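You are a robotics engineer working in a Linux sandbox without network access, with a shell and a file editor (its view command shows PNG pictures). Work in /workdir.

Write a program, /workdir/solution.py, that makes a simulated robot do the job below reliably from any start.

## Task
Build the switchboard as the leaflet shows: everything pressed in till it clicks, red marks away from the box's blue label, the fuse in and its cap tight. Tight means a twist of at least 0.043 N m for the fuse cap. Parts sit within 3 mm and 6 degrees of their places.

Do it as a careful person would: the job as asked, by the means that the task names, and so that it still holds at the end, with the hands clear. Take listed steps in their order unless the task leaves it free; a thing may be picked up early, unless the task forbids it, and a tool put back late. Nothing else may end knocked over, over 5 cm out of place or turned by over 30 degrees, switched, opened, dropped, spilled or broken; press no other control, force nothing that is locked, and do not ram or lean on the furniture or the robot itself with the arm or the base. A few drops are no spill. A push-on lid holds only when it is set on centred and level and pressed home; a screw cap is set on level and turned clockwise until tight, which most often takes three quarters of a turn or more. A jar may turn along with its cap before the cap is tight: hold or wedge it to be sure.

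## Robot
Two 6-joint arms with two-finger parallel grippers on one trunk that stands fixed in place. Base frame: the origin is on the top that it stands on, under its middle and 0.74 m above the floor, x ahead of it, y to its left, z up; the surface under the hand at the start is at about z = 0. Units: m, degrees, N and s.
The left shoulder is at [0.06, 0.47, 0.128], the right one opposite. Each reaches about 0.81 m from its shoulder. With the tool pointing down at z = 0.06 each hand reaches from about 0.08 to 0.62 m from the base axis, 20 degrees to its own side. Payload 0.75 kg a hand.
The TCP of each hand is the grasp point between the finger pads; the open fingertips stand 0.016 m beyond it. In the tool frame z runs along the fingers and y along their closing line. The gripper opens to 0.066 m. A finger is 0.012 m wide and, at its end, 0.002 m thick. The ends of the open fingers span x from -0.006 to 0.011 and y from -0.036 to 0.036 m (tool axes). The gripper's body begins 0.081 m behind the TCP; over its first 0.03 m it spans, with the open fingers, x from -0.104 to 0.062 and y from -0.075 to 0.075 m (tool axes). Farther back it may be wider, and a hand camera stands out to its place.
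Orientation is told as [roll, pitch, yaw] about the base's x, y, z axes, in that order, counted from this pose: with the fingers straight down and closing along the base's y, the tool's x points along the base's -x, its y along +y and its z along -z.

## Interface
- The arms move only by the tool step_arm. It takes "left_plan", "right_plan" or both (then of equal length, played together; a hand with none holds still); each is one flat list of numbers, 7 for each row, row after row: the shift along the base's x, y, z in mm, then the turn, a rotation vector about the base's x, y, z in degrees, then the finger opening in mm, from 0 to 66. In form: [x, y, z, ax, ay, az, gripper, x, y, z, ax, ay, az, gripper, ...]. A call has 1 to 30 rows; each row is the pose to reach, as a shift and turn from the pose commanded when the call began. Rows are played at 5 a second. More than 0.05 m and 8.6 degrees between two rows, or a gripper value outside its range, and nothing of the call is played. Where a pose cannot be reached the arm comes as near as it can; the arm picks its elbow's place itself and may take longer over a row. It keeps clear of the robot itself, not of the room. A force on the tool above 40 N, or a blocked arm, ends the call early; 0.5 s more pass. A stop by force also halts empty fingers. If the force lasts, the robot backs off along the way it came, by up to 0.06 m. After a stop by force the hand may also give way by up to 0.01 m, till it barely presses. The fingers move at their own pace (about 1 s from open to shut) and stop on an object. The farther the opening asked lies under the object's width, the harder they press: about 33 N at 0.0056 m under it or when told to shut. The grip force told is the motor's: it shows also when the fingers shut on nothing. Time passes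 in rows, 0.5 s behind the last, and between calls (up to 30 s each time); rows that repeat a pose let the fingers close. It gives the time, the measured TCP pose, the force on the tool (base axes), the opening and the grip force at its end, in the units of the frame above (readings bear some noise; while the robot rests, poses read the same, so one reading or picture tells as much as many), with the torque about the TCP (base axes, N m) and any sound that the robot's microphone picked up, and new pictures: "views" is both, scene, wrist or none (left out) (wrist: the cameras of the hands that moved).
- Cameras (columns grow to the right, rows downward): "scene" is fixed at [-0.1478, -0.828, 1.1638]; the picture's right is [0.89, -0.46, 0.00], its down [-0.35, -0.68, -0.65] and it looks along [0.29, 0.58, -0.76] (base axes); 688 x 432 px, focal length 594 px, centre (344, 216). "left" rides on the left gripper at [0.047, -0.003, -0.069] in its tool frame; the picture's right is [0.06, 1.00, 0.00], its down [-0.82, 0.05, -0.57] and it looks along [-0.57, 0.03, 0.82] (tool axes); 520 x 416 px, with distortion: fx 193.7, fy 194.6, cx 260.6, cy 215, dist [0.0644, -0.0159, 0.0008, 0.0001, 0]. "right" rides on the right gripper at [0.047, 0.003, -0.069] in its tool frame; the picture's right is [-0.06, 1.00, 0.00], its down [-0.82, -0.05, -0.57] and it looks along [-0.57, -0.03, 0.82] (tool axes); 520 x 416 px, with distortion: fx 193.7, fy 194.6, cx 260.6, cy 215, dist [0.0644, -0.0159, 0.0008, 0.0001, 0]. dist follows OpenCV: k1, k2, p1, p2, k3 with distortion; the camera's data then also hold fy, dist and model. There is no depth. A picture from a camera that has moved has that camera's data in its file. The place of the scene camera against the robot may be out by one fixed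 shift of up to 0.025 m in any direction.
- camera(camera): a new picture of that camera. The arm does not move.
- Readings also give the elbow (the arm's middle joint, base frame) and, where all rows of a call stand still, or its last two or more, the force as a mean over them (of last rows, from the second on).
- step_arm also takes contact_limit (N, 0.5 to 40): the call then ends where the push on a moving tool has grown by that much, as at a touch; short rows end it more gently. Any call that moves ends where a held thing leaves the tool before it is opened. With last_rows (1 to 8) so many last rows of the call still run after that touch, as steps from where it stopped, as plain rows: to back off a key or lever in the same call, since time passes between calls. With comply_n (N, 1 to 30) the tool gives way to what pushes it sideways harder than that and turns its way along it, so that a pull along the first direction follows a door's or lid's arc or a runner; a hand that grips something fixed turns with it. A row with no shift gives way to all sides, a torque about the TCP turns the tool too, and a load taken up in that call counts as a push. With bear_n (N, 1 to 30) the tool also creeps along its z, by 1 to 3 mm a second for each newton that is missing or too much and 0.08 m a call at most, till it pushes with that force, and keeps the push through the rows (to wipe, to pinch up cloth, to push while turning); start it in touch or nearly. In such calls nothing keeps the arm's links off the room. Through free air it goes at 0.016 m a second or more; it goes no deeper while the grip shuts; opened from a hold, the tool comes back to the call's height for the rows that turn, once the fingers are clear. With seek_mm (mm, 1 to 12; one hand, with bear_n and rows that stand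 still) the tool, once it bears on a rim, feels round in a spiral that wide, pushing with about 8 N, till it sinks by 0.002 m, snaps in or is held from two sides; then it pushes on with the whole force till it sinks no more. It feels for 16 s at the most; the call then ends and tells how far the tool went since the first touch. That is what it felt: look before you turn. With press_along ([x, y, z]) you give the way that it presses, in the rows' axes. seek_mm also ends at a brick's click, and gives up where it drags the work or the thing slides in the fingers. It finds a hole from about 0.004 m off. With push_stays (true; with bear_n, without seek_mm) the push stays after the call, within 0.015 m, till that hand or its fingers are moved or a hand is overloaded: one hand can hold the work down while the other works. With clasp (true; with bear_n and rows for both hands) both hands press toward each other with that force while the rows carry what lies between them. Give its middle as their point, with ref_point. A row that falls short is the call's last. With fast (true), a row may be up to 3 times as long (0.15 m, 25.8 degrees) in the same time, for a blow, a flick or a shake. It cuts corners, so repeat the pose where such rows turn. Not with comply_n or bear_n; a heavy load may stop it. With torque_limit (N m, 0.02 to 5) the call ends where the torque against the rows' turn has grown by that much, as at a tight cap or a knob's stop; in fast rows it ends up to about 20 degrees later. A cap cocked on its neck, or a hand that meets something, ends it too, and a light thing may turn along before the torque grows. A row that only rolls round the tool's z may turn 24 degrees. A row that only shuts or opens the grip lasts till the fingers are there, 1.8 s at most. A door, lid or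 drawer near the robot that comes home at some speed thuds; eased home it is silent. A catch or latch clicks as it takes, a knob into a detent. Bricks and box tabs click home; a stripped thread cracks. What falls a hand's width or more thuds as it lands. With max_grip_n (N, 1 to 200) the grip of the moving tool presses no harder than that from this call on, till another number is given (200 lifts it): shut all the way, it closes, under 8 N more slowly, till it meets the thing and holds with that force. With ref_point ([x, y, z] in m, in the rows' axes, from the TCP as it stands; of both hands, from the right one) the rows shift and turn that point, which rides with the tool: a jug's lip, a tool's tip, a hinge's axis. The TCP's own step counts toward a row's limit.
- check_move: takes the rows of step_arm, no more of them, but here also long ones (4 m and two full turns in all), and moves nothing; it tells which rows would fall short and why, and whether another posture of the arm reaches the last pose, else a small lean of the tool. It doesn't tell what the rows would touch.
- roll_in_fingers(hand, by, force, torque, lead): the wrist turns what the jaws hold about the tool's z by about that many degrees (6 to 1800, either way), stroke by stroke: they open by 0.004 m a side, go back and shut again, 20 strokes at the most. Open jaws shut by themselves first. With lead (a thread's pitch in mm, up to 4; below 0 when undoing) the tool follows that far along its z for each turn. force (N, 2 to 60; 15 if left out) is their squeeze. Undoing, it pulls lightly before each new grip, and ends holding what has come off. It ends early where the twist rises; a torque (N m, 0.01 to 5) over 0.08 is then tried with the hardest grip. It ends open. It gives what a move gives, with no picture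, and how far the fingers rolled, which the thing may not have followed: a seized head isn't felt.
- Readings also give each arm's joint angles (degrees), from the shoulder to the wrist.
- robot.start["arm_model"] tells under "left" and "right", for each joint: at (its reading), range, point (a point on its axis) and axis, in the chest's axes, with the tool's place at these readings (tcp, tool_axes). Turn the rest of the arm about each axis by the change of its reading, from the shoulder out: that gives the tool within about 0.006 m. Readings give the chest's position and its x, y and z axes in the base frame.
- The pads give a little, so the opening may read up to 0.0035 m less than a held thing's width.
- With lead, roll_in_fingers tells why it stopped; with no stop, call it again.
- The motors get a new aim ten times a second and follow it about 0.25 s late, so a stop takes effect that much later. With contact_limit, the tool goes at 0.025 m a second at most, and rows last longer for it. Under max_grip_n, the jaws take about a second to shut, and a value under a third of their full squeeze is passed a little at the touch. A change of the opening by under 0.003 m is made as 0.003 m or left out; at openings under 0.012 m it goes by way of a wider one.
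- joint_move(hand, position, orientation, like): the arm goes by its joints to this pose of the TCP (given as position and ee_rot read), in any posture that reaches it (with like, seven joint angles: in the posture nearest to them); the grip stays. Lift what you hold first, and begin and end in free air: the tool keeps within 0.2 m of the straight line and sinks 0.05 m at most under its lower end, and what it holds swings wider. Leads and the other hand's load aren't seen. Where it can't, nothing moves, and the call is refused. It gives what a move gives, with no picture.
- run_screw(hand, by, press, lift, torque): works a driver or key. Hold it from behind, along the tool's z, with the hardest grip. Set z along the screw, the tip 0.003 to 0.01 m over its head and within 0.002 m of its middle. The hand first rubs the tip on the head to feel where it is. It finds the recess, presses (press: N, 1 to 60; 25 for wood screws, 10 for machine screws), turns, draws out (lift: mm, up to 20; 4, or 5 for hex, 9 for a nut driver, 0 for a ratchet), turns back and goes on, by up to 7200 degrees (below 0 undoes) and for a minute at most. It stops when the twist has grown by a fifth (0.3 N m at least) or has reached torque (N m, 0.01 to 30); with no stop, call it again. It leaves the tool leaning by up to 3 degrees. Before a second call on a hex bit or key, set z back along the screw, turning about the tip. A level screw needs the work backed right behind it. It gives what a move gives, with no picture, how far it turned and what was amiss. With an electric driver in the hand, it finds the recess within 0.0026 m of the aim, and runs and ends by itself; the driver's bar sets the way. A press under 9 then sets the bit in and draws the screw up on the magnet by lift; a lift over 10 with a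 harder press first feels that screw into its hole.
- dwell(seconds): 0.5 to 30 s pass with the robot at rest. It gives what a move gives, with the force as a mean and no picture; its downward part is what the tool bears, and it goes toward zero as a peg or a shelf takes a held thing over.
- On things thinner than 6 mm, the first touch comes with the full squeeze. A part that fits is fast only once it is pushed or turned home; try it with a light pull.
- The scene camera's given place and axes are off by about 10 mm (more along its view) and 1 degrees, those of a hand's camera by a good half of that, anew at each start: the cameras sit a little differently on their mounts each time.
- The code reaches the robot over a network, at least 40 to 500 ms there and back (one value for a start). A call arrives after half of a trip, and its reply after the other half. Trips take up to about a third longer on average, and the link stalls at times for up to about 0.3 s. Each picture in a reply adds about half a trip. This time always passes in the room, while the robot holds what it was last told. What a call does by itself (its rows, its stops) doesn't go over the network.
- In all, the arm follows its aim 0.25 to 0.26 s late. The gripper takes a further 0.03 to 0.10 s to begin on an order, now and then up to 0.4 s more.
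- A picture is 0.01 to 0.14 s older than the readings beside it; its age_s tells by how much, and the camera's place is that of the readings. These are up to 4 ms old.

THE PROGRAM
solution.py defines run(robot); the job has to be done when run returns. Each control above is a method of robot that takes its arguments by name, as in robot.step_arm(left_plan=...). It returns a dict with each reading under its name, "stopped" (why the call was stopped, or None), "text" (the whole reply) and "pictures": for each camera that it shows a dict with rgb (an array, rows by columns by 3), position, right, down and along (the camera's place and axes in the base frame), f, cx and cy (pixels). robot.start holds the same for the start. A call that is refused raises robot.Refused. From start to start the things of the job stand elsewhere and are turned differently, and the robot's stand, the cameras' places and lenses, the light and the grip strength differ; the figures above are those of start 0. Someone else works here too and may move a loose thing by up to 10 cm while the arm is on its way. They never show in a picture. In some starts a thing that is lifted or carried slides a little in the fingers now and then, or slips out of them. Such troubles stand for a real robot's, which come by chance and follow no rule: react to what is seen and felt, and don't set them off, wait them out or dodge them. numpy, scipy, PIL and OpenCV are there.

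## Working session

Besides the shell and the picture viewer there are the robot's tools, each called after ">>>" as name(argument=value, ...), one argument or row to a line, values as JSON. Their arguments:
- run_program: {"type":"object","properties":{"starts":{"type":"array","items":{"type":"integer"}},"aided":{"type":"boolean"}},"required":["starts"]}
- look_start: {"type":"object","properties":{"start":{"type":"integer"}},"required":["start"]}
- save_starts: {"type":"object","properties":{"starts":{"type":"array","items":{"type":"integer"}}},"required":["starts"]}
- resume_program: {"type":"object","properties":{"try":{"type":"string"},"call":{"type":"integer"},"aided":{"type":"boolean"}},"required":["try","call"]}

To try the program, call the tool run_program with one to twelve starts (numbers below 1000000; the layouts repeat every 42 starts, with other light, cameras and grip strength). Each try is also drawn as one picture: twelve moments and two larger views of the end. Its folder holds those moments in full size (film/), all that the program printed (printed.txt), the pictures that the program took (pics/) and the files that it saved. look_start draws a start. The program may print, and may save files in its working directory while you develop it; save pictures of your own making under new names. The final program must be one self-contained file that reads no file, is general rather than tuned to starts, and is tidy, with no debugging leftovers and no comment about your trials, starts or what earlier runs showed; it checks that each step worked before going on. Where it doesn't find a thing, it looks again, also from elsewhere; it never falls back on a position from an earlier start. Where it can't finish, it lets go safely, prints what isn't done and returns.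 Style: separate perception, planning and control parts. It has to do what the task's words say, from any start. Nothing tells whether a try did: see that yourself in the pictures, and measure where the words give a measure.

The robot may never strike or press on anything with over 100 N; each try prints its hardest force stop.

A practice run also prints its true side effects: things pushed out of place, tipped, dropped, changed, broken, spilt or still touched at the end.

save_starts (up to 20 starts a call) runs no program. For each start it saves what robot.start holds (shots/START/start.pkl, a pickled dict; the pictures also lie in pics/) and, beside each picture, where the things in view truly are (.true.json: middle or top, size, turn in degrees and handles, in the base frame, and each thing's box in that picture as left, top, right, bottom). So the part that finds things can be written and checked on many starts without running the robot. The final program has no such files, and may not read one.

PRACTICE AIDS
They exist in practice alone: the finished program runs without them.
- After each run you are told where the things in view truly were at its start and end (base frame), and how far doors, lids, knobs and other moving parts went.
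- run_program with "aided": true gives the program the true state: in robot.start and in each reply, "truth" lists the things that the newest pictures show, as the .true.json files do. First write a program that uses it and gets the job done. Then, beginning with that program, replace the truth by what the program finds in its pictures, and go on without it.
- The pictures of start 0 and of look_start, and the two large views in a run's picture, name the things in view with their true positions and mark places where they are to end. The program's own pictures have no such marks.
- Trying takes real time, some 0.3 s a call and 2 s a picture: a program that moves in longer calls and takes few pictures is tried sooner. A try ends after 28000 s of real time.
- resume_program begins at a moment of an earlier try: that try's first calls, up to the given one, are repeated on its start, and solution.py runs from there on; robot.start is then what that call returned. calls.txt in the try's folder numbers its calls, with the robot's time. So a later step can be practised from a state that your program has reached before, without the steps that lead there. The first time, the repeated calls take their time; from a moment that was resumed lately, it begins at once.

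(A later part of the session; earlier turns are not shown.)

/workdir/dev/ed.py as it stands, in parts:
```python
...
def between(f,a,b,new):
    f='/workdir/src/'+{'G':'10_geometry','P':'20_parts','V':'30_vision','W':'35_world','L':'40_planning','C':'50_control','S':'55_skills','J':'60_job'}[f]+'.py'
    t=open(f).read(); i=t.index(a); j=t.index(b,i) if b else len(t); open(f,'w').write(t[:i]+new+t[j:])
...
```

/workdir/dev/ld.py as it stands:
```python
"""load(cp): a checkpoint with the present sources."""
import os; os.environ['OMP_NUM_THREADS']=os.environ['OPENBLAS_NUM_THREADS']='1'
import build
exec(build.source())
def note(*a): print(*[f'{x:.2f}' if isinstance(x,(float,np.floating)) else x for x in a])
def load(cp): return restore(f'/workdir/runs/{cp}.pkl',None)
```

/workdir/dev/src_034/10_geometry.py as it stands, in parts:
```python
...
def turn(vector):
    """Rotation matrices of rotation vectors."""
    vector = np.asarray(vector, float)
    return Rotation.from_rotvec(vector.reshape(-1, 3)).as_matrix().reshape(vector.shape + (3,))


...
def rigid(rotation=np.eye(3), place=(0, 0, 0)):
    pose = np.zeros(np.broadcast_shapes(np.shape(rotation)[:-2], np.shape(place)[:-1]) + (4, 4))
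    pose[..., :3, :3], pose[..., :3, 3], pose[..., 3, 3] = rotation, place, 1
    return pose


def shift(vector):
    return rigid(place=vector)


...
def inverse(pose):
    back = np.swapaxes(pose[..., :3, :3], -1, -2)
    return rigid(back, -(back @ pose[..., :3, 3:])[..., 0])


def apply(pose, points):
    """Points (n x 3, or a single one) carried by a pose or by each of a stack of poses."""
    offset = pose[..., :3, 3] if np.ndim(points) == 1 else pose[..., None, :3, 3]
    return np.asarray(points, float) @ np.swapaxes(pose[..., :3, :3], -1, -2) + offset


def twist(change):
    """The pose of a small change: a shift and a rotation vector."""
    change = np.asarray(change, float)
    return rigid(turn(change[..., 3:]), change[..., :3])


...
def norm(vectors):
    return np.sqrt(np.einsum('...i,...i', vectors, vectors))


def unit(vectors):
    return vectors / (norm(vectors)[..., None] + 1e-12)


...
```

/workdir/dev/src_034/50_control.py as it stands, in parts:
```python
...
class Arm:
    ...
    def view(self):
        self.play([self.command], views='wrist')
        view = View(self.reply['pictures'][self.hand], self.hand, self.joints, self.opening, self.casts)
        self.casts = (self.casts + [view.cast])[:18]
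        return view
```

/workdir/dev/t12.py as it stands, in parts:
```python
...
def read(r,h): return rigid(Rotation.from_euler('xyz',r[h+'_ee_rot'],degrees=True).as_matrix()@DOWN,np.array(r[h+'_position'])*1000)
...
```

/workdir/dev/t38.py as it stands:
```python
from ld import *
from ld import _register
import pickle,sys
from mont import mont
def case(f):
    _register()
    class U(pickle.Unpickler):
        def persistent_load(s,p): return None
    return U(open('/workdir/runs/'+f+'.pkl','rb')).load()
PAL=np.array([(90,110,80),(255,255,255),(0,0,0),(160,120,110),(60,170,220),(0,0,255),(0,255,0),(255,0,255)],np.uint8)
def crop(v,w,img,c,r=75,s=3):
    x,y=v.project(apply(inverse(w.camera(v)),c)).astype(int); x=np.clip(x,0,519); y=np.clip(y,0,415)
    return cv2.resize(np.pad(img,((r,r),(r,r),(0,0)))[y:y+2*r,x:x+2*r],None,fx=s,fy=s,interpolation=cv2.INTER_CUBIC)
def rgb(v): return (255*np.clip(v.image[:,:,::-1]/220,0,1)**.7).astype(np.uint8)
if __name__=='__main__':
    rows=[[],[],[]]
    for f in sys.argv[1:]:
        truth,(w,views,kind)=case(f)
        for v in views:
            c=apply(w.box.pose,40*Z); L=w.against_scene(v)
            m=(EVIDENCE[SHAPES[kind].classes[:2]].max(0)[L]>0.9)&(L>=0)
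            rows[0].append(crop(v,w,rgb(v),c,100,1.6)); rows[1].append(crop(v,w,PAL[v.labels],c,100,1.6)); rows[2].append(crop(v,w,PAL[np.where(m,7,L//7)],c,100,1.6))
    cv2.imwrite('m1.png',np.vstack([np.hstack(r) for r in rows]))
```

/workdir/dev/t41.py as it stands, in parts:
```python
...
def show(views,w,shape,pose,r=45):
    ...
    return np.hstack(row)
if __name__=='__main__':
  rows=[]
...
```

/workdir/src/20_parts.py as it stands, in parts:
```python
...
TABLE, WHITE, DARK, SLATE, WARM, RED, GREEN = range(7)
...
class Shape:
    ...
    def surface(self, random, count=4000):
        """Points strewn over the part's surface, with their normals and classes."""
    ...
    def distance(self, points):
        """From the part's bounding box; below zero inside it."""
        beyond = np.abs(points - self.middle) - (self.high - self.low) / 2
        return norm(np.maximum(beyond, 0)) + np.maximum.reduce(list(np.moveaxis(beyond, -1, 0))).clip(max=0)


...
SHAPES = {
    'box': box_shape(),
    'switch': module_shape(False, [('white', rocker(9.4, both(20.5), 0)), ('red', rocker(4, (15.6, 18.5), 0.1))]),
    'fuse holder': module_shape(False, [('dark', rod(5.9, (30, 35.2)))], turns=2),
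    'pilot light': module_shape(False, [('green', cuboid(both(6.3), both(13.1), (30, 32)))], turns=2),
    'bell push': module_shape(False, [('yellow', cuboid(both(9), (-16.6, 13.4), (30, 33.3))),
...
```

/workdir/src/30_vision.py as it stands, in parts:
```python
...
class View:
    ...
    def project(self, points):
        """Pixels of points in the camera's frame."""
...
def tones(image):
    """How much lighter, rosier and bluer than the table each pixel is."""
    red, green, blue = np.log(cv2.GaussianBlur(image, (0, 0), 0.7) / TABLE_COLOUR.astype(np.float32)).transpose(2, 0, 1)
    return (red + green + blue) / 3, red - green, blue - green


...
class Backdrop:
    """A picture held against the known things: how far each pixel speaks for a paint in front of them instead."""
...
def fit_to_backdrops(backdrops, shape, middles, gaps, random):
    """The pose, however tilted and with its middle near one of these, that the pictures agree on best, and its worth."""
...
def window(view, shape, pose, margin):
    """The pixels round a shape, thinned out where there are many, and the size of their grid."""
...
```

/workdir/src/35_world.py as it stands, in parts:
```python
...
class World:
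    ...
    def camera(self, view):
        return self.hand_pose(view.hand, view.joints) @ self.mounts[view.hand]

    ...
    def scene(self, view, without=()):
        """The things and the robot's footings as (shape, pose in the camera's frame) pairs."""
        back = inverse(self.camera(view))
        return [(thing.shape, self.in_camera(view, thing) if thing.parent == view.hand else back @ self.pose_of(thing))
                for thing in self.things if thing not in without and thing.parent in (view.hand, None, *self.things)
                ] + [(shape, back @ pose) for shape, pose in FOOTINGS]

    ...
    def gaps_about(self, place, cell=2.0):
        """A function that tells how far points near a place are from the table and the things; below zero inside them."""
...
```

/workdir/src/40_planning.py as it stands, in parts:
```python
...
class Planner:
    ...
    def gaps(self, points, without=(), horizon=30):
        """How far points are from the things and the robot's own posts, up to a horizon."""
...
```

>>> run_program(
  starts=[1,2,3,4,5,8,10,12,14,16],
  aided=true,
)

```text
start 1: the program ran to its end; ended at 750 s after 317 calls; force stops 0; side effects: none; picture: runs/037_start1/film.png
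truly, at the start (base frame, m): switchboard box middle [0.249, 0.006, 0.02], turned -87.0 degrees; cartridge fuse middle [0.393, -0.326, 0.021], turned -97.0 degrees; switch module middle [0.106, 0.133, 0.011], turned 75.0 degrees; socket module middle [0.07, -0.23, 0.016], turned 53.0 degrees; switch module middle [0.321, 0.308, 0.011], turned 31.0 degrees; socket module middle [0.231, -0.252, 0.016], turned -7.0 degrees; fuse holder module middle [0.48, 0.174, 0.011], turned -134.0 degrees; pilot light module middle [0.191, 0.152, 0.01], turned 4.0 degrees; switch module middle [0.141, 0.344, 0.011], turned 41.0 degrees; bell push module middle [0.476, 0.269, 0.01], turned 89.0 degrees; fan regulator module middle [0.32, -0.256, 0.021], turned 178.0 degrees; regulator knob middle [0.397, -0.141, 0.008], turned -115.0 degrees; fuse cap middle [0.191, -0.331, 0.009], turned -83.0 degrees; cover frame middle [0.403, 0.003, 0.004], turned 78.0 degrees; cover frame middle [0.507, -0.13, 0.004], turned 95.0 degrees; fuse block middle [0.393, -0.326, 0.008], turned -97.0 degrees
truly, at the end (base frame, m): switchboard box middle [0.252, 0.007, 0.02], turned -87.0 degrees; switch module middle [0.106, 0.133, 0.011], turned 75.0 degrees; socket module middle [0.239, 0.034, 0.056], turned 27.0 degrees; switch module middle [0.288, 0.065, 0.035], turned -88.0 degrees; socket module middle [0.29, 0.031, 0.034], turned -87.0 degrees; fuse holder module middle [0.406, 0.218, 0.011], turned 170.0 degrees; pilot light module middle [0.191, 0.152, 0.01], turned 4.0 degrees; switch module middle [0.141, 0.344, 0.011], turned 41.0 degrees; bell push module middle [0.476, 0.269, 0.01], turned 89.0 degrees; fan regulator module middle [0.32, -0.256, 0.021], turned 178.0 degrees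; regulator knob middle [0.116, -0.084, 0.008], turned 81.0 degrees; fuse cap middle [0.191, -0.331, 0.009], turned -83.0 degrees; cover frame middle [0.403, 0.003, 0.004], turned 78.0 degrees; cover frame middle [0.507, -0.13, 0.004], turned 95.0 degrees; switchboard leaflet middle [0.669, 0.005, 0.133], turned -90.0 degrees; fuse block middle [0.392, -0.325, 0.008], turned -97.0 degrees

start 2: the program ran to its end; ended at 1418 s after 697 calls; force stops 0; side effects: none; picture: runs/037_start2/film.png
truly, at the start (base frame, m): switchboard box middle [0.209, -0.096, 0.02], turned 153.0 degrees; cartridge fuse middle [0.358, -0.396, 0.021], turned -94.0 degrees; switch module middle [0.373, 0.321, 0.011], turned -94.0 degrees; socket module middle [0.41, -0.172, 0.016], turned -176.0 degrees; switch module middle [0.227, 0.059, 0.011], turned -58.0 degrees; socket module middle [0.363, -0.52, 0.016], turned -131.0 degrees; fuse holder module middle [0.337, 0.225, 0.011], turned 96.0 degrees; pilot light module middle [0.082, 0.063, 0.01], turned -140.0 degrees; switch module middle [0.358, 0.086, 0.011], turned 108.0 degrees; bell push module middle [0.263, 0.283, 0.01], turned 148.0 degrees; fan regulator module middle [0.23, -0.277, 0.021], turned -155.0 degrees; regulator knob middle [0.477, -0.046, 0.008], turned -88.0 degrees; fuse cap middle [0.376, -0.112, 0.009], turned 25.0 degrees; cover frame middle [0.497, 0.171, 0.004], turned 0.0 degrees; cover frame middle [0.457, -0.311, 0.004], turned 99.0 degrees; switchboard leaflet middle [0.658, -0.119, 0.133], turned -92.0 degrees
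truly, at the end (base frame, m): switchboard box middle [0.209, -0.095, 0.02], turned 153.0 degrees; cartridge fuse middle [0.358, -0.396, 0.021], turned -94.0 degrees; switch module middle [0.182, -0.125, 0.036], turned 153.0 degrees; socket module middle [0.212, -0.14, 0.034], turned 153.0 degrees; switch module middle [0.0, -0.091, 0.021], turned 64.0 degrees; socket module middle [0.152, -0.11, 0.034], turned 153.0 degrees; fuse holder module middle [0.277, -0.086, 0.036], turned 153.0 degrees; pilot light module middle [0.257, -0.076, 0.034], turned 153.0 degrees; switch module middle [0.242, -0.155, 0.035], turned 153.0 degrees; bell push module middle [0.263, 0.283, 0.01], turned 148.0 degrees; fan regulator module middle [0.23, -0.277, 0.021], turned -155.0 degrees; fuse cap middle [0.196, -0.045, 0.022], turned 170.0 degrees; cover frame middle [0.497, 0.171, 0.004], turned 0.0 degrees; cover frame middle [0.326, -0.062, 0.032], turned 20.0 degrees; long lamp stem middle [0.26, 0.5, 0.04], turned -90.0 degrees; wide lamp collar middle [0.26, 0.42, 0.006], turned -90.0 degrees

start 3: the program ran to its end; ended at 2138 s after 932 calls; force stops 0; side effects: none; picture: runs/037_start3/film.png
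truly, at the start (base frame, m): switchboard box middle [0.35, -0.095, 0.02], turned -90.0 degrees; cartridge fuse middle [0.413, -0.342, 0.021], turned -109.0 degrees; switch module middle [0.563, 0.198, 0.011], turned -147.0 degrees; socket module middle [0.218, -0.518, 0.016], turned -134.0 degrees; switch module middle [0.403, 0.178, 0.011], turned 56.0 degrees; socket module middle [0.273, -0.4, 0.016], turned 172.0 degrees; fuse holder module middle [0.294, 0.107, 0.011], turned 68.0 degrees; pilot light module middle [0.43, 0.047, 0.01], turned -126.0 degrees; switch module middle [0.196, 0.129, 0.011], turned 169.0 degrees; bell push module middle [0.486, -0.025, 0.01], turned -149.0 degrees; fan regulator module middle [0.069, -0.297, 0.021], turned 3.0 degrees; regulator knob middle [0.202, -0.139, 0.008], turned -175.0 degrees; fuse cap middle [0.536, -0.409, 0.009], turned 8.0 degrees; cover frame middle [0.173, 0.296, 0.004], turned -55.0 degrees; cover frame middle [0.29, -0.247, 0.004], turned 15.0 degrees; fuse block middle [0.413, -0.342, 0.008], turned -109.0 degrees
truly, at the end (base frame, m): switchboard box middle [0.35, -0.096, 0.02], turned -90.0 degrees; cartridge fuse middle [0.266, -0.253, 0.003], turned 14.0 degrees; socket module middle [0.389, -0.142, 0.034], turned -90.0 degrees; switch module middle [0.389, -0.108, 0.036], turned -90.0 degrees; socket module middle [0.389, -0.074, 0.034], turned -90.0 degrees; fuse holder module middle [0.311, -0.04, 0.036], turned 90.0 degrees; switch module middle [0.389, -0.04, 0.035], turned -90.0 degrees; bell push module middle [0.311, -0.107, 0.035], turned -90.0 degrees; fan regulator module middle [0.311, -0.141, 0.039], turned -90.0 degrees; regulator knob middle [0.289, 0.21, 0.012], turned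 178.0 degrees; cover frame middle [0.366, -0.123, 0.052], turned 93.0 degrees; cover frame middle [0.389, -0.097, 0.044], turned 90.0 degrees; wide lamp collar middle [0.26, 0.42, 0.006], turned -90.0 degrees; lamp oil bowl middle [0.38, 0.415, 0.012], turned -90.0 degrees; long lamp stem middle [0.26, 0.5, 0.04], turned -90.0 degrees; fuse block middle [0.415, -0.342, 0.008], turned -109.0 degrees

start 4: the program ran to its end; ended at 1399 s after 690 calls; force stops 0; side effects: none; picture: runs/037_start4/film.png
truly, at the start (base frame, m): switchboard box middle [0.298, 0.117, 0.02], turned 8.0 degrees; cartridge fuse middle [0.257, -0.254, 0.021], turned -80.0 degrees; switch module middle [0.271, 0.313, 0.011], turned -151.0 degrees; socket module middle [0.093, 0.052, 0.016], turned -34.0 degrees; switch module middle [0.254, -0.089, 0.011], turned 108.0 degrees; socket module middle [0.232, -0.418, 0.016], turned -120.0 degrees; fuse holder module middle [0.079, -0.072, 0.011], turned -83.0 degrees; pilot light module middle [0.147, 0.372, 0.01], turned -102.0 degrees; switch module middle [0.0, 0.266, 0.011], turned 39.0 degrees; bell push module middle [0.204, 0.272, 0.01], turned -98.0 degrees; fan regulator module middle [0.176, -0.196, 0.021], turned 65.0 degrees; regulator knob middle [-0.01, -0.259, 0.008], turned 126.0 degrees; cover frame middle [0.428, 0.315, 0.004], turned -93.0 degrees; cover frame middle [0.389, -0.353, 0.004], turned -114.0 degrees; switchboard leaflet middle [0.563, -0.019, 0.133], turned -90.0 degrees; fuse block middle [0.257, -0.254, 0.008], turned -80.0 degrees
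truly, at the end (base frame, m): switchboard box middle [0.299, 0.115, 0.02], turned 8.0 degrees; cartridge fuse middle [0.205, -0.263, 0.003], turned 70.0 degrees; switch module middle [0.305, 0.156, 0.036], turned 8.0 degrees; socket module middle [0.338, 0.16, 0.034], turned 8.0 degrees; switch module middle [0.238, 0.146, 0.035], turned 8.0 degrees; socket module middle [0.271, 0.15, 0.034], turned 8.0 degrees; fuse holder module middle [0.249, 0.069, 0.036], turned 8.0 degrees; pilot light module middle [0.147, 0.372, 0.01], turned -102.0 degrees; switch module middle [0.0, 0.266, 0.011], turned 39.0 degrees; bell push module middle [0.204, 0.272, 0.01], turned -98.0 degrees; fan regulator module middle [0.176, -0.196, 0.021], turned 65.0 degrees; regulator knob middle [0.355, 0.117, 0.048], turned -90.0 degrees; fuse cap middle [0.358, 0.083, 0.022], turned 26.0 degrees; cover frame middle [0.43, 0.314, 0.004], turned -95.0 degrees; cover frame middle [0.239, 0.141, 0.05], turned -106.0 degrees; switchboard leaflet middle [0.563, -0.019, 0.133], turned -90.0 degrees

start 5: the program ran to its end; ended at 1281 s after 535 calls; force stops 0; side effects: none; picture: runs/037_start5/film.png
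truly, at the start (base frame, m): switchboard box middle [0.353, 0.07, 0.02], turned 175.0 degrees; cartridge fuse middle [0.347, -0.294, 0.021], turned -79.0 degrees; switch module middle [0.291, 0.268, 0.011], turned 0.0 degrees; socket module middle [0.056, -0.309, 0.016], turned 53.0 degrees; switch module middle [0.065, 0.314, 0.011], turned 156.0 degrees; socket module middle [0.159, -0.228, 0.016], turned -155.0 degrees; fuse holder module middle [0.311, 0.393, 0.011], turned -130.0 degrees; pilot light module middle [0.117, 0.041, 0.01], turned 153.0 degrees; switch module middle [0.175, 0.126, 0.011], turned -63.0 degrees; bell push module middle [0.374, 0.405, 0.01], turned 5.0 degrees; fan regulator module middle [0.253, -0.184, 0.021], turned -44.0 degrees; regulator knob middle [0.215, -0.009, 0.008], turned -176.0 degrees; fuse cap middle [0.232, -0.057, 0.009], turned 136.0 degrees; cover frame middle [0.435, 0.261, 0.004], turned 66.0 degrees; cover frame middle [0.408, -0.158, 0.004], turned -143.0 degrees; switchboard leaflet middle [0.619, 0.055, 0.133], turned -90.0 degrees
truly, at the end (base frame, m): switchboard box middle [0.352, 0.07, 0.02], turned 175.0 degrees; cartridge fuse middle [0.392, 0.079, 0.056], turned 118.0 degrees; switch module middle [0.405, 0.027, 0.035], turned 176.0 degrees; socket module middle [0.056, -0.309, 0.016], turned 53.0 degrees; switch module middle [0.065, 0.314, 0.011], turned 156.0 degrees; socket module middle [0.372, 0.029, 0.034], turned 176.0 degrees; fuse holder module middle [0.181, 0.005, 0.011], turned -22.0 degrees; pilot light module middle [0.308, 0.11, 0.042], turned 178.0 degrees; switch module middle [0.338, 0.032, 0.035], turned 175.0 degrees; bell push module middle [0.366, 0.037, 0.06], turned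 163.0 degrees; fan regulator module middle [0.253, -0.184, 0.021], turned -44.0 degrees; regulator knob middle [0.217, -0.01, 0.008], turned -176.0 degrees; fuse cap middle [0.232, -0.057, 0.009], turned 136.0 degrees; cover frame middle [0.435, 0.261, 0.004], turned 66.0 degrees; cover frame middle [0.408, -0.158, 0.004], turned -143.0 degrees; switchboard leaflet middle [0.619, 0.055, 0.133], turned -90.0 degrees

start 8: the program ran to its end; ended at 1193 s after 551 calls; force stops 0; side effects: none; picture: runs/037_start8/film.png
truly, at the start (base frame, m): switchboard box middle [0.25, -0.169, 0.02], turned -179.0 degrees; cartridge fuse middle [0.448, -0.463, 0.021], turned -65.0 degrees; switch module middle [0.447, -0.057, 0.011], turned 42.0 degrees; socket module middle [0.46, -0.142, 0.016], turned -97.0 degrees; switch module middle [0.175, -0.019, 0.011], turned 13.0 degrees; socket module middle [0.2, -0.34, 0.016], turned 104.0 degrees; fuse holder module middle [0.199, 0.232, 0.011], turned 23.0 degrees; pilot light module middle [0.438, -0.212, 0.01], turned 135.0 degrees; switch module middle [0.222, 0.088, 0.011], turned 112.0 degrees; bell push module middle [0.367, -0.041, 0.01], turned -113.0 degrees; fan regulator module middle [0.378, -0.293, 0.021], turned -115.0 degrees; regulator knob middle [0.366, -0.558, 0.008], turned 174.0 degrees; fuse cap middle [0.05, -0.194, 0.009], turned 98.0 degrees; cover frame middle [0.397, 0.191, 0.004], turned 89.0 degrees; cover frame middle [0.243, -0.553, 0.004], turned 121.0 degrees; fuse block middle [0.448, -0.463, 0.008], turned -65.0 degrees
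truly, at the end (base frame, m): switchboard box middle [0.25, -0.169, 0.02], turned -180.0 degrees; cartridge fuse middle [0.448, -0.463, 0.021], turned -65.0 degrees; switch module middle [0.306, -0.208, 0.035], turned -180.0 degrees; socket module middle [0.273, -0.208, 0.034], turned 180.0 degrees; switch module middle [0.32, -0.061, 0.011], turned -38.0 degrees; socket module middle [0.2, -0.34, 0.016], turned 104.0 degrees; fuse holder module middle [0.294, -0.205, 0.069], turned -30.0 degrees; pilot light module middle [0.438, -0.212, 0.01], turned 135.0 degrees; switch module middle [0.239, -0.209, 0.035], turned -180.0 degrees; bell push module middle [0.368, -0.041, 0.01], turned -113.0 degrees; fan regulator module middle [0.378, -0.293, 0.021], turned -115.0 degrees; regulator knob middle [0.308, -0.173, 0.052], turned -87.0 degrees; fuse cap middle [0.208, -0.209, 0.022], turned -164.0 degrees; cover frame middle [0.397, 0.191, 0.004], turned 89.0 degrees; cover frame middle [0.243, -0.553, 0.004], turned 121.0 degrees; long lamp stem middle [0.21, 0.45, 0.04], turned -90.0 degrees

start 10: the program ran to its end; ended at 861 s after 400 calls; force stops 0; side effects: none; picture: runs/037_start10/film.png
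truly, at the start (base frame, m): switchboard box middle [0.389, -0.02, 0.02], turned 3.0 degrees; cartridge fuse middle [0.227, -0.185, 0.021], turned -106.0 degrees; switch module middle [0.327, 0.322, 0.011], turned -91.0 degrees; socket module middle [0.115, -0.084, 0.016], turned 28.0 degrees; switch module middle [0.426, 0.391, 0.011], turned -166.0 degrees; socket module middle [0.467, -0.185, 0.016], turned 129.0 degrees; fuse holder module middle [0.513, 0.154, 0.011], turned -7.0 degrees; pilot light module middle [0.541, 0.032, 0.01], turned 11.0 degrees; switch module middle [0.307, 0.238, 0.011], turned -29.0 degrees; bell push module middle [0.13, 0.123, 0.01], turned 15.0 degrees; fan regulator module middle [0.475, -0.373, 0.021], turned 35.0 degrees; regulator knob middle [0.214, 0.026, 0.008], turned 79.0 degrees; fuse cap middle [0.19, -0.036, 0.009], turned -70.0 degrees; cover frame middle [0.502, 0.283, 0.004], turned 89.0 degrees; cover frame middle [0.282, -0.462, 0.004], turned 176.0 degrees; fuse block middle [0.227, -0.185, 0.008], turned -106.0 degrees
truly, at the end (base frame, m): switchboard box middle [0.389, -0.021, 0.02], turned 3.0 degrees; cartridge fuse middle [0.265, 0.035, 0.003], turned -6.0 degrees; switch module middle [0.398, 0.019, 0.035], turned 3.0 degrees; socket module middle [0.364, 0.017, 0.034], turned 4.0 degrees; switch module middle [0.426, 0.391, 0.011], turned -166.0 degrees; socket module middle [0.432, 0.021, 0.034], turned 3.0 degrees; fuse holder module middle [0.513, 0.154, 0.011], turned -7.0 degrees; pilot light module middle [0.541, 0.032, 0.01], turned 11.0 degrees; switch module middle [0.331, 0.015, 0.035], turned 3.0 degrees; bell push module middle [0.13, 0.123, 0.01], turned 15.0 degrees; fan regulator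 module middle [0.475, -0.373, 0.021], turned 35.0 degrees; regulator knob middle [0.214, 0.026, 0.008], turned 79.0 degrees; fuse cap middle [0.358, -0.062, 0.022], turned -86.0 degrees; cover frame middle [0.502, 0.283, 0.004], turned 89.0 degrees; cover frame middle [0.31, -0.431, 0.004], turned 171.0 degrees; fuse block middle [0.227, -0.185, 0.008], turned -106.0 degrees

start 12: the program ran to its end; ended at 1026 s after 392 calls; force stops 0; side effects: none; picture: runs/037_start12/film.png
truly, at the start (base frame, m): switchboard box middle [0.25, 0.005, 0.02], turned -90.0 degrees; cartridge fuse middle [0.195, -0.354, 0.021], turned -66.0 degrees; switch module middle [0.101, 0.127, 0.011], turned 12.0 degrees; socket module middle [0.136, -0.269, 0.016], turned 51.0 degrees; switch module middle [0.26, 0.156, 0.011], turned -11.0 degrees; socket module middle [0.203, -0.18, 0.016], turned 48.0 degrees; fuse holder module middle [0.213, 0.39, 0.011], turned 74.0 degrees; pilot light module middle [0.392, 0.014, 0.01], turned -76.0 degrees; switch module middle [0.199, 0.3, 0.011], turned -65.0 degrees; bell push module middle [0.17, 0.209, 0.01], turned -150.0 degrees; fan regulator module middle [0.346, -0.359, 0.021], turned 141.0 degrees; regulator knob middle [0.4, 0.082, 0.008], turned 136.0 degrees; fuse cap middle [0.101, -0.348, 0.009], turned -153.0 degrees; cover frame middle [0.318, 0.298, 0.004], turned 76.0 degrees; cover frame middle [0.396, -0.138, 0.004], turned -85.0 degrees; fuse block middle [0.195, -0.354, 0.008], turned -66.0 degrees
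truly, at the end (base frame, m): switchboard box middle [0.251, 0.006, 0.02], turned -90.0 degrees; cartridge fuse middle [0.195, -0.354, 0.021], turned -66.0 degrees; switch module middle [0.101, 0.127, 0.011], turned 12.0 degrees; socket module middle [0.29, 0.028, 0.034], turned -90.0 degrees; switch module middle [0.29, 0.062, 0.036], turned -90.0 degrees; socket module middle [0.203, -0.18, 0.016], turned 48.0 degrees; pilot light module middle [0.392, 0.014, 0.01], turned -76.0 degrees; switch module middle [0.199, 0.3, 0.011], turned -65.0 degrees; bell push module middle [0.17, 0.209, 0.01], turned -150.0 degrees; fan regulator module middle [0.292, -0.035, 0.058], turned 30.0 degrees; regulator knob middle [0.4, 0.082, 0.008], turned 136.0 degrees; fuse cap middle [0.212, -0.043, 0.022], turned 26.0 degrees; cover frame middle [0.179, 0.077, 0.04], turned 160.0 degrees; cover frame middle [0.267, 0.059, 0.05], turned 113.0 degrees; fuse block middle [0.195, -0.354, 0.008], turned -66.0 degrees; switchboard leaflet middle [0.569, 0.005, 0.133], turned -90.0 degrees

start 14: the program ran to its end; ended at 1271 s after 562 calls; force stops 0; side effects: none; picture: runs/037_start14/film.png
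truly, at the start (base frame, m): switchboard box middle [0.29, -0.019, 0.02], turned 83.0 degrees; switch module middle [0.47, 0.103, 0.011], turned 9.0 degrees; socket module middle [0.381, 0.12, 0.016], turned -175.0 degrees; switch module middle [0.283, 0.224, 0.011], turned 121.0 degrees; socket module middle [0.451, -0.151, 0.016], turned -131.0 degrees; fuse holder module middle [0.13, -0.008, 0.011], turned 8.0 degrees; pilot light module middle [0.232, 0.122, 0.01], turned -61.0 degrees; switch module middle [0.142, 0.188, 0.011], turned -46.0 degrees; bell push module middle [0.143, 0.118, 0.01], turned -118.0 degrees; fan regulator module middle [0.085, -0.35, 0.021], turned -86.0 degrees; regulator knob middle [0.469, -0.078, 0.008], turned 125.0 degrees; fuse cap middle [0.299, -0.459, 0.009], turned -62.0 degrees; cover frame middle [0.405, 0.266, 0.004], turned 72.0 degrees; cover frame middle [0.322, -0.293, 0.004], turned -74.0 degrees; fuse block middle [0.195, -0.248, 0.008], turned -67.0 degrees; switchboard leaflet middle [0.619, -0.045, 0.133], turned -90.0 degrees
truly, at the end (base frame, m): switchboard box middle [0.29, -0.02, 0.02], turned 83.0 degrees; switch module middle [0.244, -0.071, 0.035], turned 83.0 degrees; socket module middle [0.257, 0.03, 0.034], turned 83.0 degrees; switch module middle [0.322, 0.012, 0.051], turned 51.0 degrees; socket module middle [0.248, -0.037, 0.034], turned 83.0 degrees; fuse holder module middle [0.126, -0.007, 0.011], turned 16.0 degrees; pilot light module middle [0.232, 0.122, 0.01], turned -61.0 degrees; switch module middle [0.252, -0.004, 0.035], turned 83.0 degrees; bell push module middle [0.166, 0.048, 0.01], turned -147.0 degrees; fan regulator module middle [0.085, -0.35, 0.021], turned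 -86.0 degrees; regulator knob middle [0.324, -0.07, 0.048], turned 83.0 degrees; fuse cap middle [0.299, -0.459, 0.009], turned -62.0 degrees; cover frame middle [0.405, 0.266, 0.004], turned 72.0 degrees; cover frame middle [0.237, -0.074, 0.051], turned 123.0 degrees; fuse block middle [0.195, -0.248, 0.008], turned -67.0 degrees; lamp oil bowl middle [0.33, 0.465, 0.012], turned -90.0 degrees

start 16: the program ran to its end; ended at 809 s after 283 calls; force stops 0; side effects: none; picture: runs/037_start16/film.png
truly, at the start (base frame, m): switchboard box middle [0.3, 0.055, 0.02], turned -90.0 degrees; cartridge fuse middle [0.299, -0.305, 0.021], turned -97.0 degrees; switch module middle [0.173, 0.089, 0.011], turned -138.0 degrees; socket module middle [0.028, -0.295, 0.016], turned 90.0 degrees; switch module middle [0.416, 0.101, 0.011], turned 49.0 degrees; socket module middle [0.473, -0.107, 0.016], turned -157.0 degrees; fuse holder module middle [0.25, 0.346, 0.011], turned -57.0 degrees; pilot light module middle [0.448, 0.211, 0.01], turned 107.0 degrees; switch module middle [0.067, 0.162, 0.011], turned -136.0 degrees; bell push module middle [0.313, 0.2, 0.01], turned -40.0 degrees; fan regulator module middle [0.203, -0.076, 0.021], turned -89.0 degrees; regulator knob middle [0.199, -0.225, 0.008], turned 175.0 degrees; fuse cap middle [0.457, 0.002, 0.009], turned -144.0 degrees; cover frame middle [0.369, 0.387, 0.004], turned 54.0 degrees; cover frame middle [0.491, -0.264, 0.004], turned -9.0 degrees; switchboard leaflet middle [0.619, 0.055, 0.133], turned -90.0 degrees
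truly, at the end (base frame, m): switchboard box middle [0.3, 0.055, 0.02], turned -90.0 degrees; cartridge fuse middle [0.336, 0.112, 0.007], turned -171.0 degrees; switch module middle [0.173, 0.089, 0.011], turned -138.0 degrees; socket module middle [0.333, -0.024, 0.056], turned -101.0 degrees; switch module middle [0.416, 0.101, 0.011], turned 49.0 degrees; socket module middle [0.262, 0.004, 0.055], turned -173.0 degrees; fuse holder module middle [0.25, 0.346, 0.011], turned -57.0 degrees; pilot light module middle [0.448, 0.211, 0.01], turned 107.0 degrees; switch module middle [0.384, 0.269, 0.016], turned 166.0 degrees; bell push module middle [0.313, 0.2, 0.01], turned -40.0 degrees; fan regulator module middle [0.203, -0.076, 0.021], turned -89.0 degrees; regulator knob middle [0.199, -0.225, 0.008], turned 175.0 degrees; fuse cap middle [0.457, 0.002, 0.009], turned -144.0 degrees; cover frame middle [0.369, 0.387, 0.004], turned 54.0 degrees; cover frame middle [0.491, -0.264, 0.004], turned -9.0 degrees; switchboard leaflet middle [0.619, 0.055, 0.133], turned -90.0 degrees
```

```bash
cd /workdir/runs; grep -H "CASE\|TROUBLE\|CRASH" 037_*/notes.txt | sed 's/037_start//; s/.notes.txt//; s/array//g; s/ \+/ /g' | cut -c1-190; ls 037_*/fallen* | wc -l
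```

```text
1:[213 p61] CASE socket ('socket module', ([-28., -12., 56.]), 0) []
1:[264 p72] CASE fuse ('cartridge fuse', ([ -7., -44., 18.]), 139) []
1:[301 p80] TROUBLE the right arm was stopped on its way
1:[316 p83] TROUBLE the fuse holder is not where or what it seemed
10:[328 p86] CASE fuse cap ('fuse cap', ([-33., -39., 22.]), 86) []
10:[357 p93] TROUBLE the frame slipped out of the fingers
10:[384 p100] CASE fuse ('cartridge fuse', ([-121., 62., 3.]), 90) [('fuse', ([264., 34., 2.]))]
10:[399 p104] TROUBLE no way was found to move the pilot light
12:[157 p48] TROUBLE the socket is not where or what it seemed
12:[225 p64] CASE frame ('cover frame', ([-44., 18., 50.]), 12) []
12:[271 p75] CASE regulator ('fan regulator module', ([41., 42., 58.]), 36) [('fuse', ([ 271., -121., 3.]))]
12:[317 p86] CASE frame ('cover frame', ([-71., -72., 40.]), 27) [('fuse cap', ([ 228., -154., 9.]))]
12:[370 p97] CASE fuse cap ('fuse cap', ([ 49., -39., 22.]), 53) [('fuse', ([-33., 65., 3.]))]
14:[348 p91] CASE frame ('cover frame', ([-60., 46., 51.]), 14) []
14:[398 p102] CASE knob ('regulator knob', ([-45., -40., 48.]), 0) []
14:[468 p123] CASE switch ('switch module', ([ 36., -28., 51.]), 85) []
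14:[541 p139] CASE bell push ('bell push module', ([ 52., 131., 10.]), 85) [('bell push', ([164., 50., 11.])), ('fuse holder', ([124., -5., 11.]))]
16:[129 p44] CASE switch ('switch module', ([-214., 84., 16.]), 176) [('fuse holder', ([386., 268., 18.]))]
16:[176 p55] CASE socket ('socket module', ([ 51., -38., 55.]), 47) []
16:[226 p66] CASE socket ('socket module', ([79., 33., 56.]), 0) []
16:[271 p77] CASE fuse ('cartridge fuse', ([-57., 36., 7.]), 90) []
2:[485 p119] CASE knob ('regulator knob', ([-89., 91., 8.]), 0) [('knob', ([ 253., -215., 8.]))]
2:[533 p130] CASE fuse cap ('fuse cap', ([ 34., -39., 22.]), 136) []
2:[584 p141] CASE frame ('cover frame', ([-89., -83., 32.]), 23) [('frame', ([333., -63., 30.]))]
2:[671 p158] CASE switch ('switch module', ([188., 91., 21.]), 80) []
3:[800 p175] CASE frame ('cover frame', ([27., 16., 52.]), 10) []
3:[844 p186] CASE fuse cap ('fuse cap', ([-41., -34., 59.]), 81) []
3:[884 p198] CASE fuse ('cartridge fuse', ([157., -84., 3.]), 90) [('fuse', ([ 267., -252., 3.]))]
3:[923 p209] CASE knob ('regulator knob', ([-306., -61., 12.]), 90) [('knob', ([292., 212., 12.]))]
4:[236 p64] TROUBLE the switch slipped out of the fingers
4:[542 p125] CASE fuse ('cartridge fuse', ([-146., -361., 3.]), 90) []
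4:[588 p136] CASE knob ('regulator knob', ([56., -6., 48.]), 180) []
4:[637 p147] CASE frame ('cover frame', ([-56., 34., 50.]), 10) []
4:[677 p158] CASE fuse cap ('fuse cap', ([ 54., -40., 22.]), 141) []
5:[335 p89] CASE fuse holder ('fuse holder module', ([165., 80., 11.]), 85) [('fuse holder', ([185., 5., 11.]))]
5:[416 p105] CASE pilot light ('pilot light module', ([ 47., -36., 42.]), 114) [('fuse cap', ([ 268., -161., 9.]))]
5:[476 p121] CASE bell push ('bell push module', ([-17., 32., 60.]), 82) []
5:[520 p132] CASE fuse ('cartridge fuse', ([-39., -12., 56.]), 0) [('fuse cap', ([235., -57., 9.]))]
8:[303 p83] CASE fuse cap ('fuse cap', ([42., 40., 22.]), 47) []
8:[344 p94] CASE knob ('regulator knob', ([-58., 5., 52.]), 93) []
8:[466 p116] CASE switch ('switch module', ([ -70., -108., 11.]), 85) []
8:[539 p132] CASE fuse holder ('fuse holder module', ([-44., 36., 69.]), 7) []
25
```

```bash
cd /workdir/dev; grep -B6 -A3 "TROUBLE the right" ../runs/037_start1/notes.txt | cut -c1-200; cat > t44.py <<'E'
from t41 import *
import glob
ld.fallen_case=lambda *a:0
def cases(names=None):
    for f in sorted(glob.glob('/workdir/runs/037_*/fallen*.pkl')+glob.glob('/workdir/runs/038_*/fallen*.pkl')):
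        f=f[len('/workdir/runs/'):-4]; short=f[:3]+f[9:].replace('/fallen','')
        if names and short not in names: continue
        truth,(w,views,k)=case(f)
        if len(k)<3: continue
        kind,place,new=k
        if not names and (new[1][2]<25 or norm(new[1][:2]-place[:2])>130): continue
        yield short,w,views,kind,place,new
if __name__=='__main__':
  rows=[]; part=None
  if sys.argv[1:2] in (['0'],['1']): part=int(sys.argv.pop(1))
  for i,(short,w,views,kind,place,new) in enumerate(cases(sys.argv[1:])):
    if part is not None and i%2!=part: continue
    shape=SHAPES[kind]; t0=time.time(); G=w.gaps_about(place); rng=np.random.default_rng(0)
    bd=[Backdrop(v,w.camera(v),w.scene(v)) for v in views]
    m=rng.uniform((-130,-130,3),(130,130,80),(100000,3))+place*(1,1,0); m=m[(G(m)>(1 if kind!='frame' else -20))&(G(m)<0.8*min(shape.radius,30))][:30000]
    out=[]
    for b,mid in ((bd[:3],m),(bd,m),(bd,new[1]+rng.normal(size=(20000,3))*1.5)):
        pose,worth=fit_to_backdrops(b,shape,mid,G,rng)
        out.append(f'{worth:5.2f} {norm(apply(pose,shape.middle)-new[1]):4.0f}mm {np.degrees(np.arccos(pose[2,2])):4.0f}')
        if b is bd and mid is m: rows.append(cv2.resize(show(views[3:],w,shape,pose,100 if kind=='frame' else 60),(640,160),interpolation=cv2.INTER_AREA))
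    print(f'{short:11s}{kind:12s}{new[2]:4d} |',' | '.join(out),f'{time.time()-t0:.0f}s',flush=True)
  rows+=[0*rows[0]]*(len(rows)%2); h=len(rows)//2
  cv2.imwrite(f'm{1+(part or 0)}.png',np.hstack([np.vstack(rows[:h]),np.vstack(rows[h:])]))
E
(python t44.py 0 > o1.txt 2>&1 &) ; python t44.py 1 > o2.txt 2>&1; sleep 20; cat o1.txt o2.txt
```

```text
[292 p78]   grip [0.1  0.42 0.15] opening 23.90 24.80
[294 p79]   held [-0.65 -0.09  0.53 -0.27  2.18 -0.14]
[294 p79]   plan knob 0.03 [('r', 1, 2, 0.0)] 1 1
[297 p80]    measure knob False score 0.41 len 175 in 0.88 shown 0.85 d [-0.11 -0.13 -0.46  0.04  0.03  0.13]
[300 p80] stop right right hand out of reach, approached as far as the arm can: row 1 (row 1: joint 6 at its end (1 is at the shoulder); short by 0.014 m and 5.0 degrees)
[301 p80] stop right right hand out of reach, approached as far as the arm can: row 1 (row 1: joint 6 at its end (1 is at the shoulder); short by 0.018 m and 6.0 degrees)
[301 p80] TROUBLE the right arm was stopped on its way
[302 p80]   plan knob 0.00 [('r', 2, 2, 0.0)] 1 1
[309 p81]   set down [-0.97 -0.53 -0.21  0.06  0.03 -0.02]
[311 p82]   plan fuse holder 20.05 [('l', 0, 2, 0.0), ('l', 19, 2, 0.0), ('l', 19, 32, 0.5), ('l', 18, 52, 1.5), ('l', 18, 0, 0.0), ('l', 1, 0, 0.0)] 31 6
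0371_237   socket         0 |  0.00  154mm   63 | -0.10  161mm  127 | -0.25    3mm    3 15s
03712_290  regulator     36 |  0.20    9mm   37 |  0.26    7mm   39 |  0.18    5mm   42 14s
03714_367  frame         14 |  0.23    3mm  162 | -0.30  208mm  157 |  0.31    0mm   14 14s
03714_482  switch        85 |  0.16    8mm   41 |  0.31    3mm   70 |  0.50    2mm   79 13s
03716_244  socket         0 |  0.51    2mm    3 |  0.09    2mm    5 |  0.28    1mm    1 13s
Traceback (most recent call last):
  File "/workdir/dev/t44.py", line 25, in <module>
    if b is bd and mid is m: rows.append(cv2.resize(show(views[3:],w,shape,pose,100 if kind=='frame' else 60),(640,160),interpolation=cv2.INTER_AREA))
                                                    ~~~~^^^^^^^^^^^^^^^^^^^^^^^^^^^^^^^^^^^^^^^^^^^^^^^^^^^^^
  File "/workdir/dev/t41.py", line 9, in show
    for p in v.project(apply(M,shape.points[vis])): cv2.circle(img,tuple(int(x) for x in ((p-x0+r+.5)*s-.5)*8),7,(255,0,255),-1,cv2.LINE_AA,3)
                                                    ~~~~~~~~~~^^^^^^^^^^^^^^^^^^^^^^^^^^^^^^^^^^^^^^^^^^^^^^^^^^^^^^^^^^^^^^^^^^^^^^^^^^^^^^^^
cv2.error: OpenCV(4.12.0) :-1: error: (-5:Bad argument) in function 'circle'
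> Overload resolution failed:
>  - Can't parse 'center'. Sequence item with index 0 has a wrong type
>  - Can't parse 'center'. Sequence item with index 0 has a wrong type

03712_239  frame         12 | -0.00  184mm  112 | -0.09  215mm   93 | -0.03    1mm   12 15s
03712_335  frame         27 | -0.12  222mm   53 | -0.07  213mm   90 |  0.45    1mm   27 14s
03714_409  knob           0 |  0.19  155mm   45 |  0.06  151mm   89 | -0.08    2mm  170 13s
03716_193  socket        47 |  0.62    1mm   46 |  0.60    1mm   45 |  0.65    1mm   43 13s
0372_600   frame         23 | -0.18   17mm  145 | -0.09  215mm   33 |  0.67    3mm   22 13s
0373_858   fuse cap      81 |  0.33   34mm   86 |  0.00  195mm  102 | -0.11    2mm  101 13s
0374_651   frame         10 |  0.00  177mm   45 | -0.25  123mm  178 |  0.10    1mm   11 13s
0375_490   bell push     82 |  0.19   12mm   88 |  0.03   17mm   92 |  0.36    4mm   84 13s
0378_361   knob          93 |  1.45    4mm  169 |  1.45    4mm  169 |  1.42    5mm  177 13s
```

```bash
cd /workdir; dev/e <<'E'
between(V,"    def worth(self, poses, points","def window(",'''    def evidence(self, points, classes):
        """How far the picture speaks for paints of these classes at these points."""
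        points = apply(self.back, points)
        pixels = np.rint(self.view.project(points)).astype(int)
        inside = ((pixels >= 0) & (pixels < self.view.size)).all(-1)
        cells = (pixels[..., 1] * self.view.size[0] + pixels[..., 0]) * inside
        return self.gain[classes, cells] * (inside & (points[..., 2] < self.depth[cells] + 2))


def fit_to_backdrops(backdrops, shape, places, gaps, random):
    """The pose, however tilted and near one of these places, that the pictures agree on best, and its worth."""
    points, normals, classes = shape.surface(random)

    def agreed(each):
        return (np.sum(each, 0) - np.max(each, 0) / 2) / (len(each) - 0.5)

    def worth(poses, count):
        placed, outward = apply(poses, points[:count]), normals[:count] @ np.swapaxes(poses[:, :3, :3], 1, 2)
        seen = [(backdrop.evidence(placed, classes[:count]) * (outward * unit(backdrop.eye - placed)).sum(-1).clip(0)).mean(1)
                for backdrop in backdrops]
        room = gaps(placed - 2 * outward)
        sunk, afloat = np.clip(-room, 0, 2).mean(1), np.maximum(room.min(1) - 100 / count - 3, 0)
        return 4 * agreed(seen) - min(count / 40, 4) * sunk - afloat / 20

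    def worths(poses, count):
        return np.concatenate([worth(some, count) for some in np.array_split(poses.reshape(-1, 4, 4), poses.size * count // 10 ** 6 + 1)])

    anchors = random.integers(len(points), size=len(places))
    best = np.argsort(-agreed([backdrop.evidence(places, classes[anchors]) for backdrop in backdrops]))[:400]
    best = np.repeat(best, 40)
    anchors = np.array([random.choice(np.flatnonzero(classes == paint), 40) for paint in classes[anchors[best[::40]]]]).ravel()
    tilts = random.normal(size=(len(best), 3)) * random.uniform(0, 0.6 if len(shape.rests) > 1 else 0.3, (len(best), 1))
    turns = turn(tilts) @ turn(random.uniform(0, 2 * np.pi, (len(best), 1)) * Z) @ random.choice(shape.rests, len(best))[:, :3, :3]
    poses, centred = rigid(turns, places[best]) @ shift(-points[anchors]), shift(shape.middle)
    scores = worths(poses, 50)
    for keep, step, count in [(200, 6, 50)] * 2 + [(60, 4, 100)] * 3 + [(20, 2.5, 250)] * 4 + [(6, 1, 600)] * 5:
        poses = poses[np.argsort(-scores)[:keep]]
        moves = random.normal(size=(keep, 30, 6)) * random.uniform(0.2, 1, (keep, 30, 1)) * step
        moves[..., 3:] *= 1.5 / shape.radius
        moves[:, 0] = 0
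        tries = poses[:, None] @ centred @ twist(moves) @ inverse(centred)
        scores = worths(tries, count).reshape(keep, -1)
        poses, scores = tries[np.arange(keep), scores.argmax(1)], scores.max(1)
    return poses[scores.argmax()], scores.max()


''')
sub(V,"self.view, self.back, free = view, inverse(camera), ~view.hidden.ravel()","self.view, self.eye, self.back, free = view, camera[:3, 3], inverse(camera), ~view.hidden.ravel()")
E
cd dev; python - <<'E'
s=open('t44.py').read()
s=s.replace("""    m=rng.uniform((-130,-130,3),(130,130,80),(100000,3))+place*(1,1,0); m=m[(G(m)>(1 if kind!='frame' else -20))&(G(m)<0.8*min(shape.radius,30))][:30000]""",
"""    m=rng.uniform((-130,-130,0),(130,130,95),(400000,3))+place*(1,1,0); m=m[(G(m)>0)&(G(m)<min(1.5*shape.radius,40))]
    m=m[w.box.shape.distance(apply(inverse(w.box.pose),m))<30]""")
s=s.replace("(bd,new[1]+rng.normal(size=(20000,3))*1.5)","(bd,m[norm(m-new[1])<0.8*shape.radius])")
s=s.replace("if __name__","SKIP='0375_546 0378_361'\nif __name__")
open('t44.py','w').write(s)
s=open('t41.py').read()
s=s.replace("((p-x0+r+.5)*s-.5)*8)","np.clip(((p-x0+r+.5)*s-.5)*8,-9e4,9e4))")
open('t41.py','w').write(s)
E
cat > both.sh <<'E'
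#!/bin/bash
cd /workdir/dev; python $1 0 ${@:2} > o1.txt 2>&1 & python $1 1 ${@:2} > o2.txt 2>&1; wait; cat o1.txt o2.txt
E
chmod +x both.sh; ./both.sh t44.py
```

```text
0371_237   socket         0 | -0.23   45mm   21 | -0.29   68mm   83 | -0.37   27mm   44 10s
03712_290  regulator     36 |  0.27    3mm   31 |  0.26    5mm   32 |  0.26    5mm   36 10s
03714_367  frame         14 |  0.25    2mm   13 |  0.12    0mm   13 |  0.25    1mm   11 10s
03714_482  switch        85 |  0.32    1mm   75 |  0.42    0mm   82 |  0.44    1mm   75 10s
03716_244  socket         0 |  0.42    2mm    9 |  0.33    0mm    1 |  0.30    0mm    3 10s
0373_818   frame         10 | -0.24    1mm    7 | -0.26    1mm   10 |  0.00   48mm    0 11s
0374_603   knob         180 |  0.63    7mm  174 |  0.42    5mm  177 |  0.45    5mm  176 11s
0375_427   pilot light  114 |  0.27   11mm   84 |  0.26    2mm  108 |  0.21    2mm  101 10s
0375_535   fuse           0 |  0.95    0mm    4 |  0.91    2mm    4 |  1.05    0mm  177 10s
0378_551   fuse holder    7 |  0.20    3mm   11 |  0.39    1mm    7 |  0.37    1mm    6 10s
03712_239  frame         12 | -0.00    5mm   10 | -0.02    1mm   11 | -0.12    1mm   12 11s
03712_335  frame         27 |  0.43    1mm   26 |  0.52    1mm   27 |  0.45    2mm   27 10s
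03714_409  knob           0 |  0.20  154mm   87 | -0.12    4mm   96 | -0.01    2mm   12 10s
03716_193  socket        47 |  0.59    1mm   44 |  0.63    1mm   47 |  0.64    1mm   47 10s
0372_600   frame         23 |  0.53    3mm   22 |  0.70    2mm   23 |  0.78    2mm   22 10s
0373_858   fuse cap      81 |  0.28   34mm  149 |  0.06   33mm  129 | -0.07    2mm  179 11s
0374_651   frame         10 |  0.05    4mm    9 |  0.07    2mm   11 |  0.19    1mm   11 11s
0375_490   bell push     82 |  0.43    3mm   85 |  0.29    2mm   81 |  0.28    1mm   81 10s
0378_361   knob          93 |  1.40    3mm  166 |  1.11    3mm   19 |  1.12    4mm   12 10s
```

```bash
cd /workdir/dev; cat > t42.py <<'E'
from t44 import *
rows=[]
for short,w,views,kind,place,new in cases(sys.argv[1:]):
  row=[]
  for v in (views[1],views[4]):
    b=Backdrop(v,w.camera(v),w.scene(v))
    cm=lambda a,lo,hi: cv2.applyColorMap((np.clip((a.reshape(416,520)-lo)/(hi-lo),0,1)*255).astype(np.uint8),cv2.COLORMAP_TURBO)
    row+=[crop(v,w,img,new[1],80,1.25) for img in (rgb(v),cm(b.gain[WARM if kind=='frame' else DARK],-3,3),cm(b.gain[WHITE],-3,3))]
    x,y=v.project(apply(inverse(w.camera(v)),new[1])).astype(int); print(short,np.array(tones(v.image))[:,y,x])
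  rows.append(np.hstack(row))
cv2.imwrite('m1.png',np.vstack(rows))
E
python t42.py 0371_237 03714_409 0373_818 03712_239
```

```text
0371_237 [0.86 0.23 0.07]
0371_237 [0.87 0.22 0.07]
03712_239 [0.5  0.23 0.08]
03712_239 [0.8  0.24 0.07]
03714_409 [-0.14  0.17  0.17]
03714_409 [-0.31  0.14  0.19]
0373_818 [0.47 0.24 0.04]
0373_818 [0.8  0.23 0.07]
```

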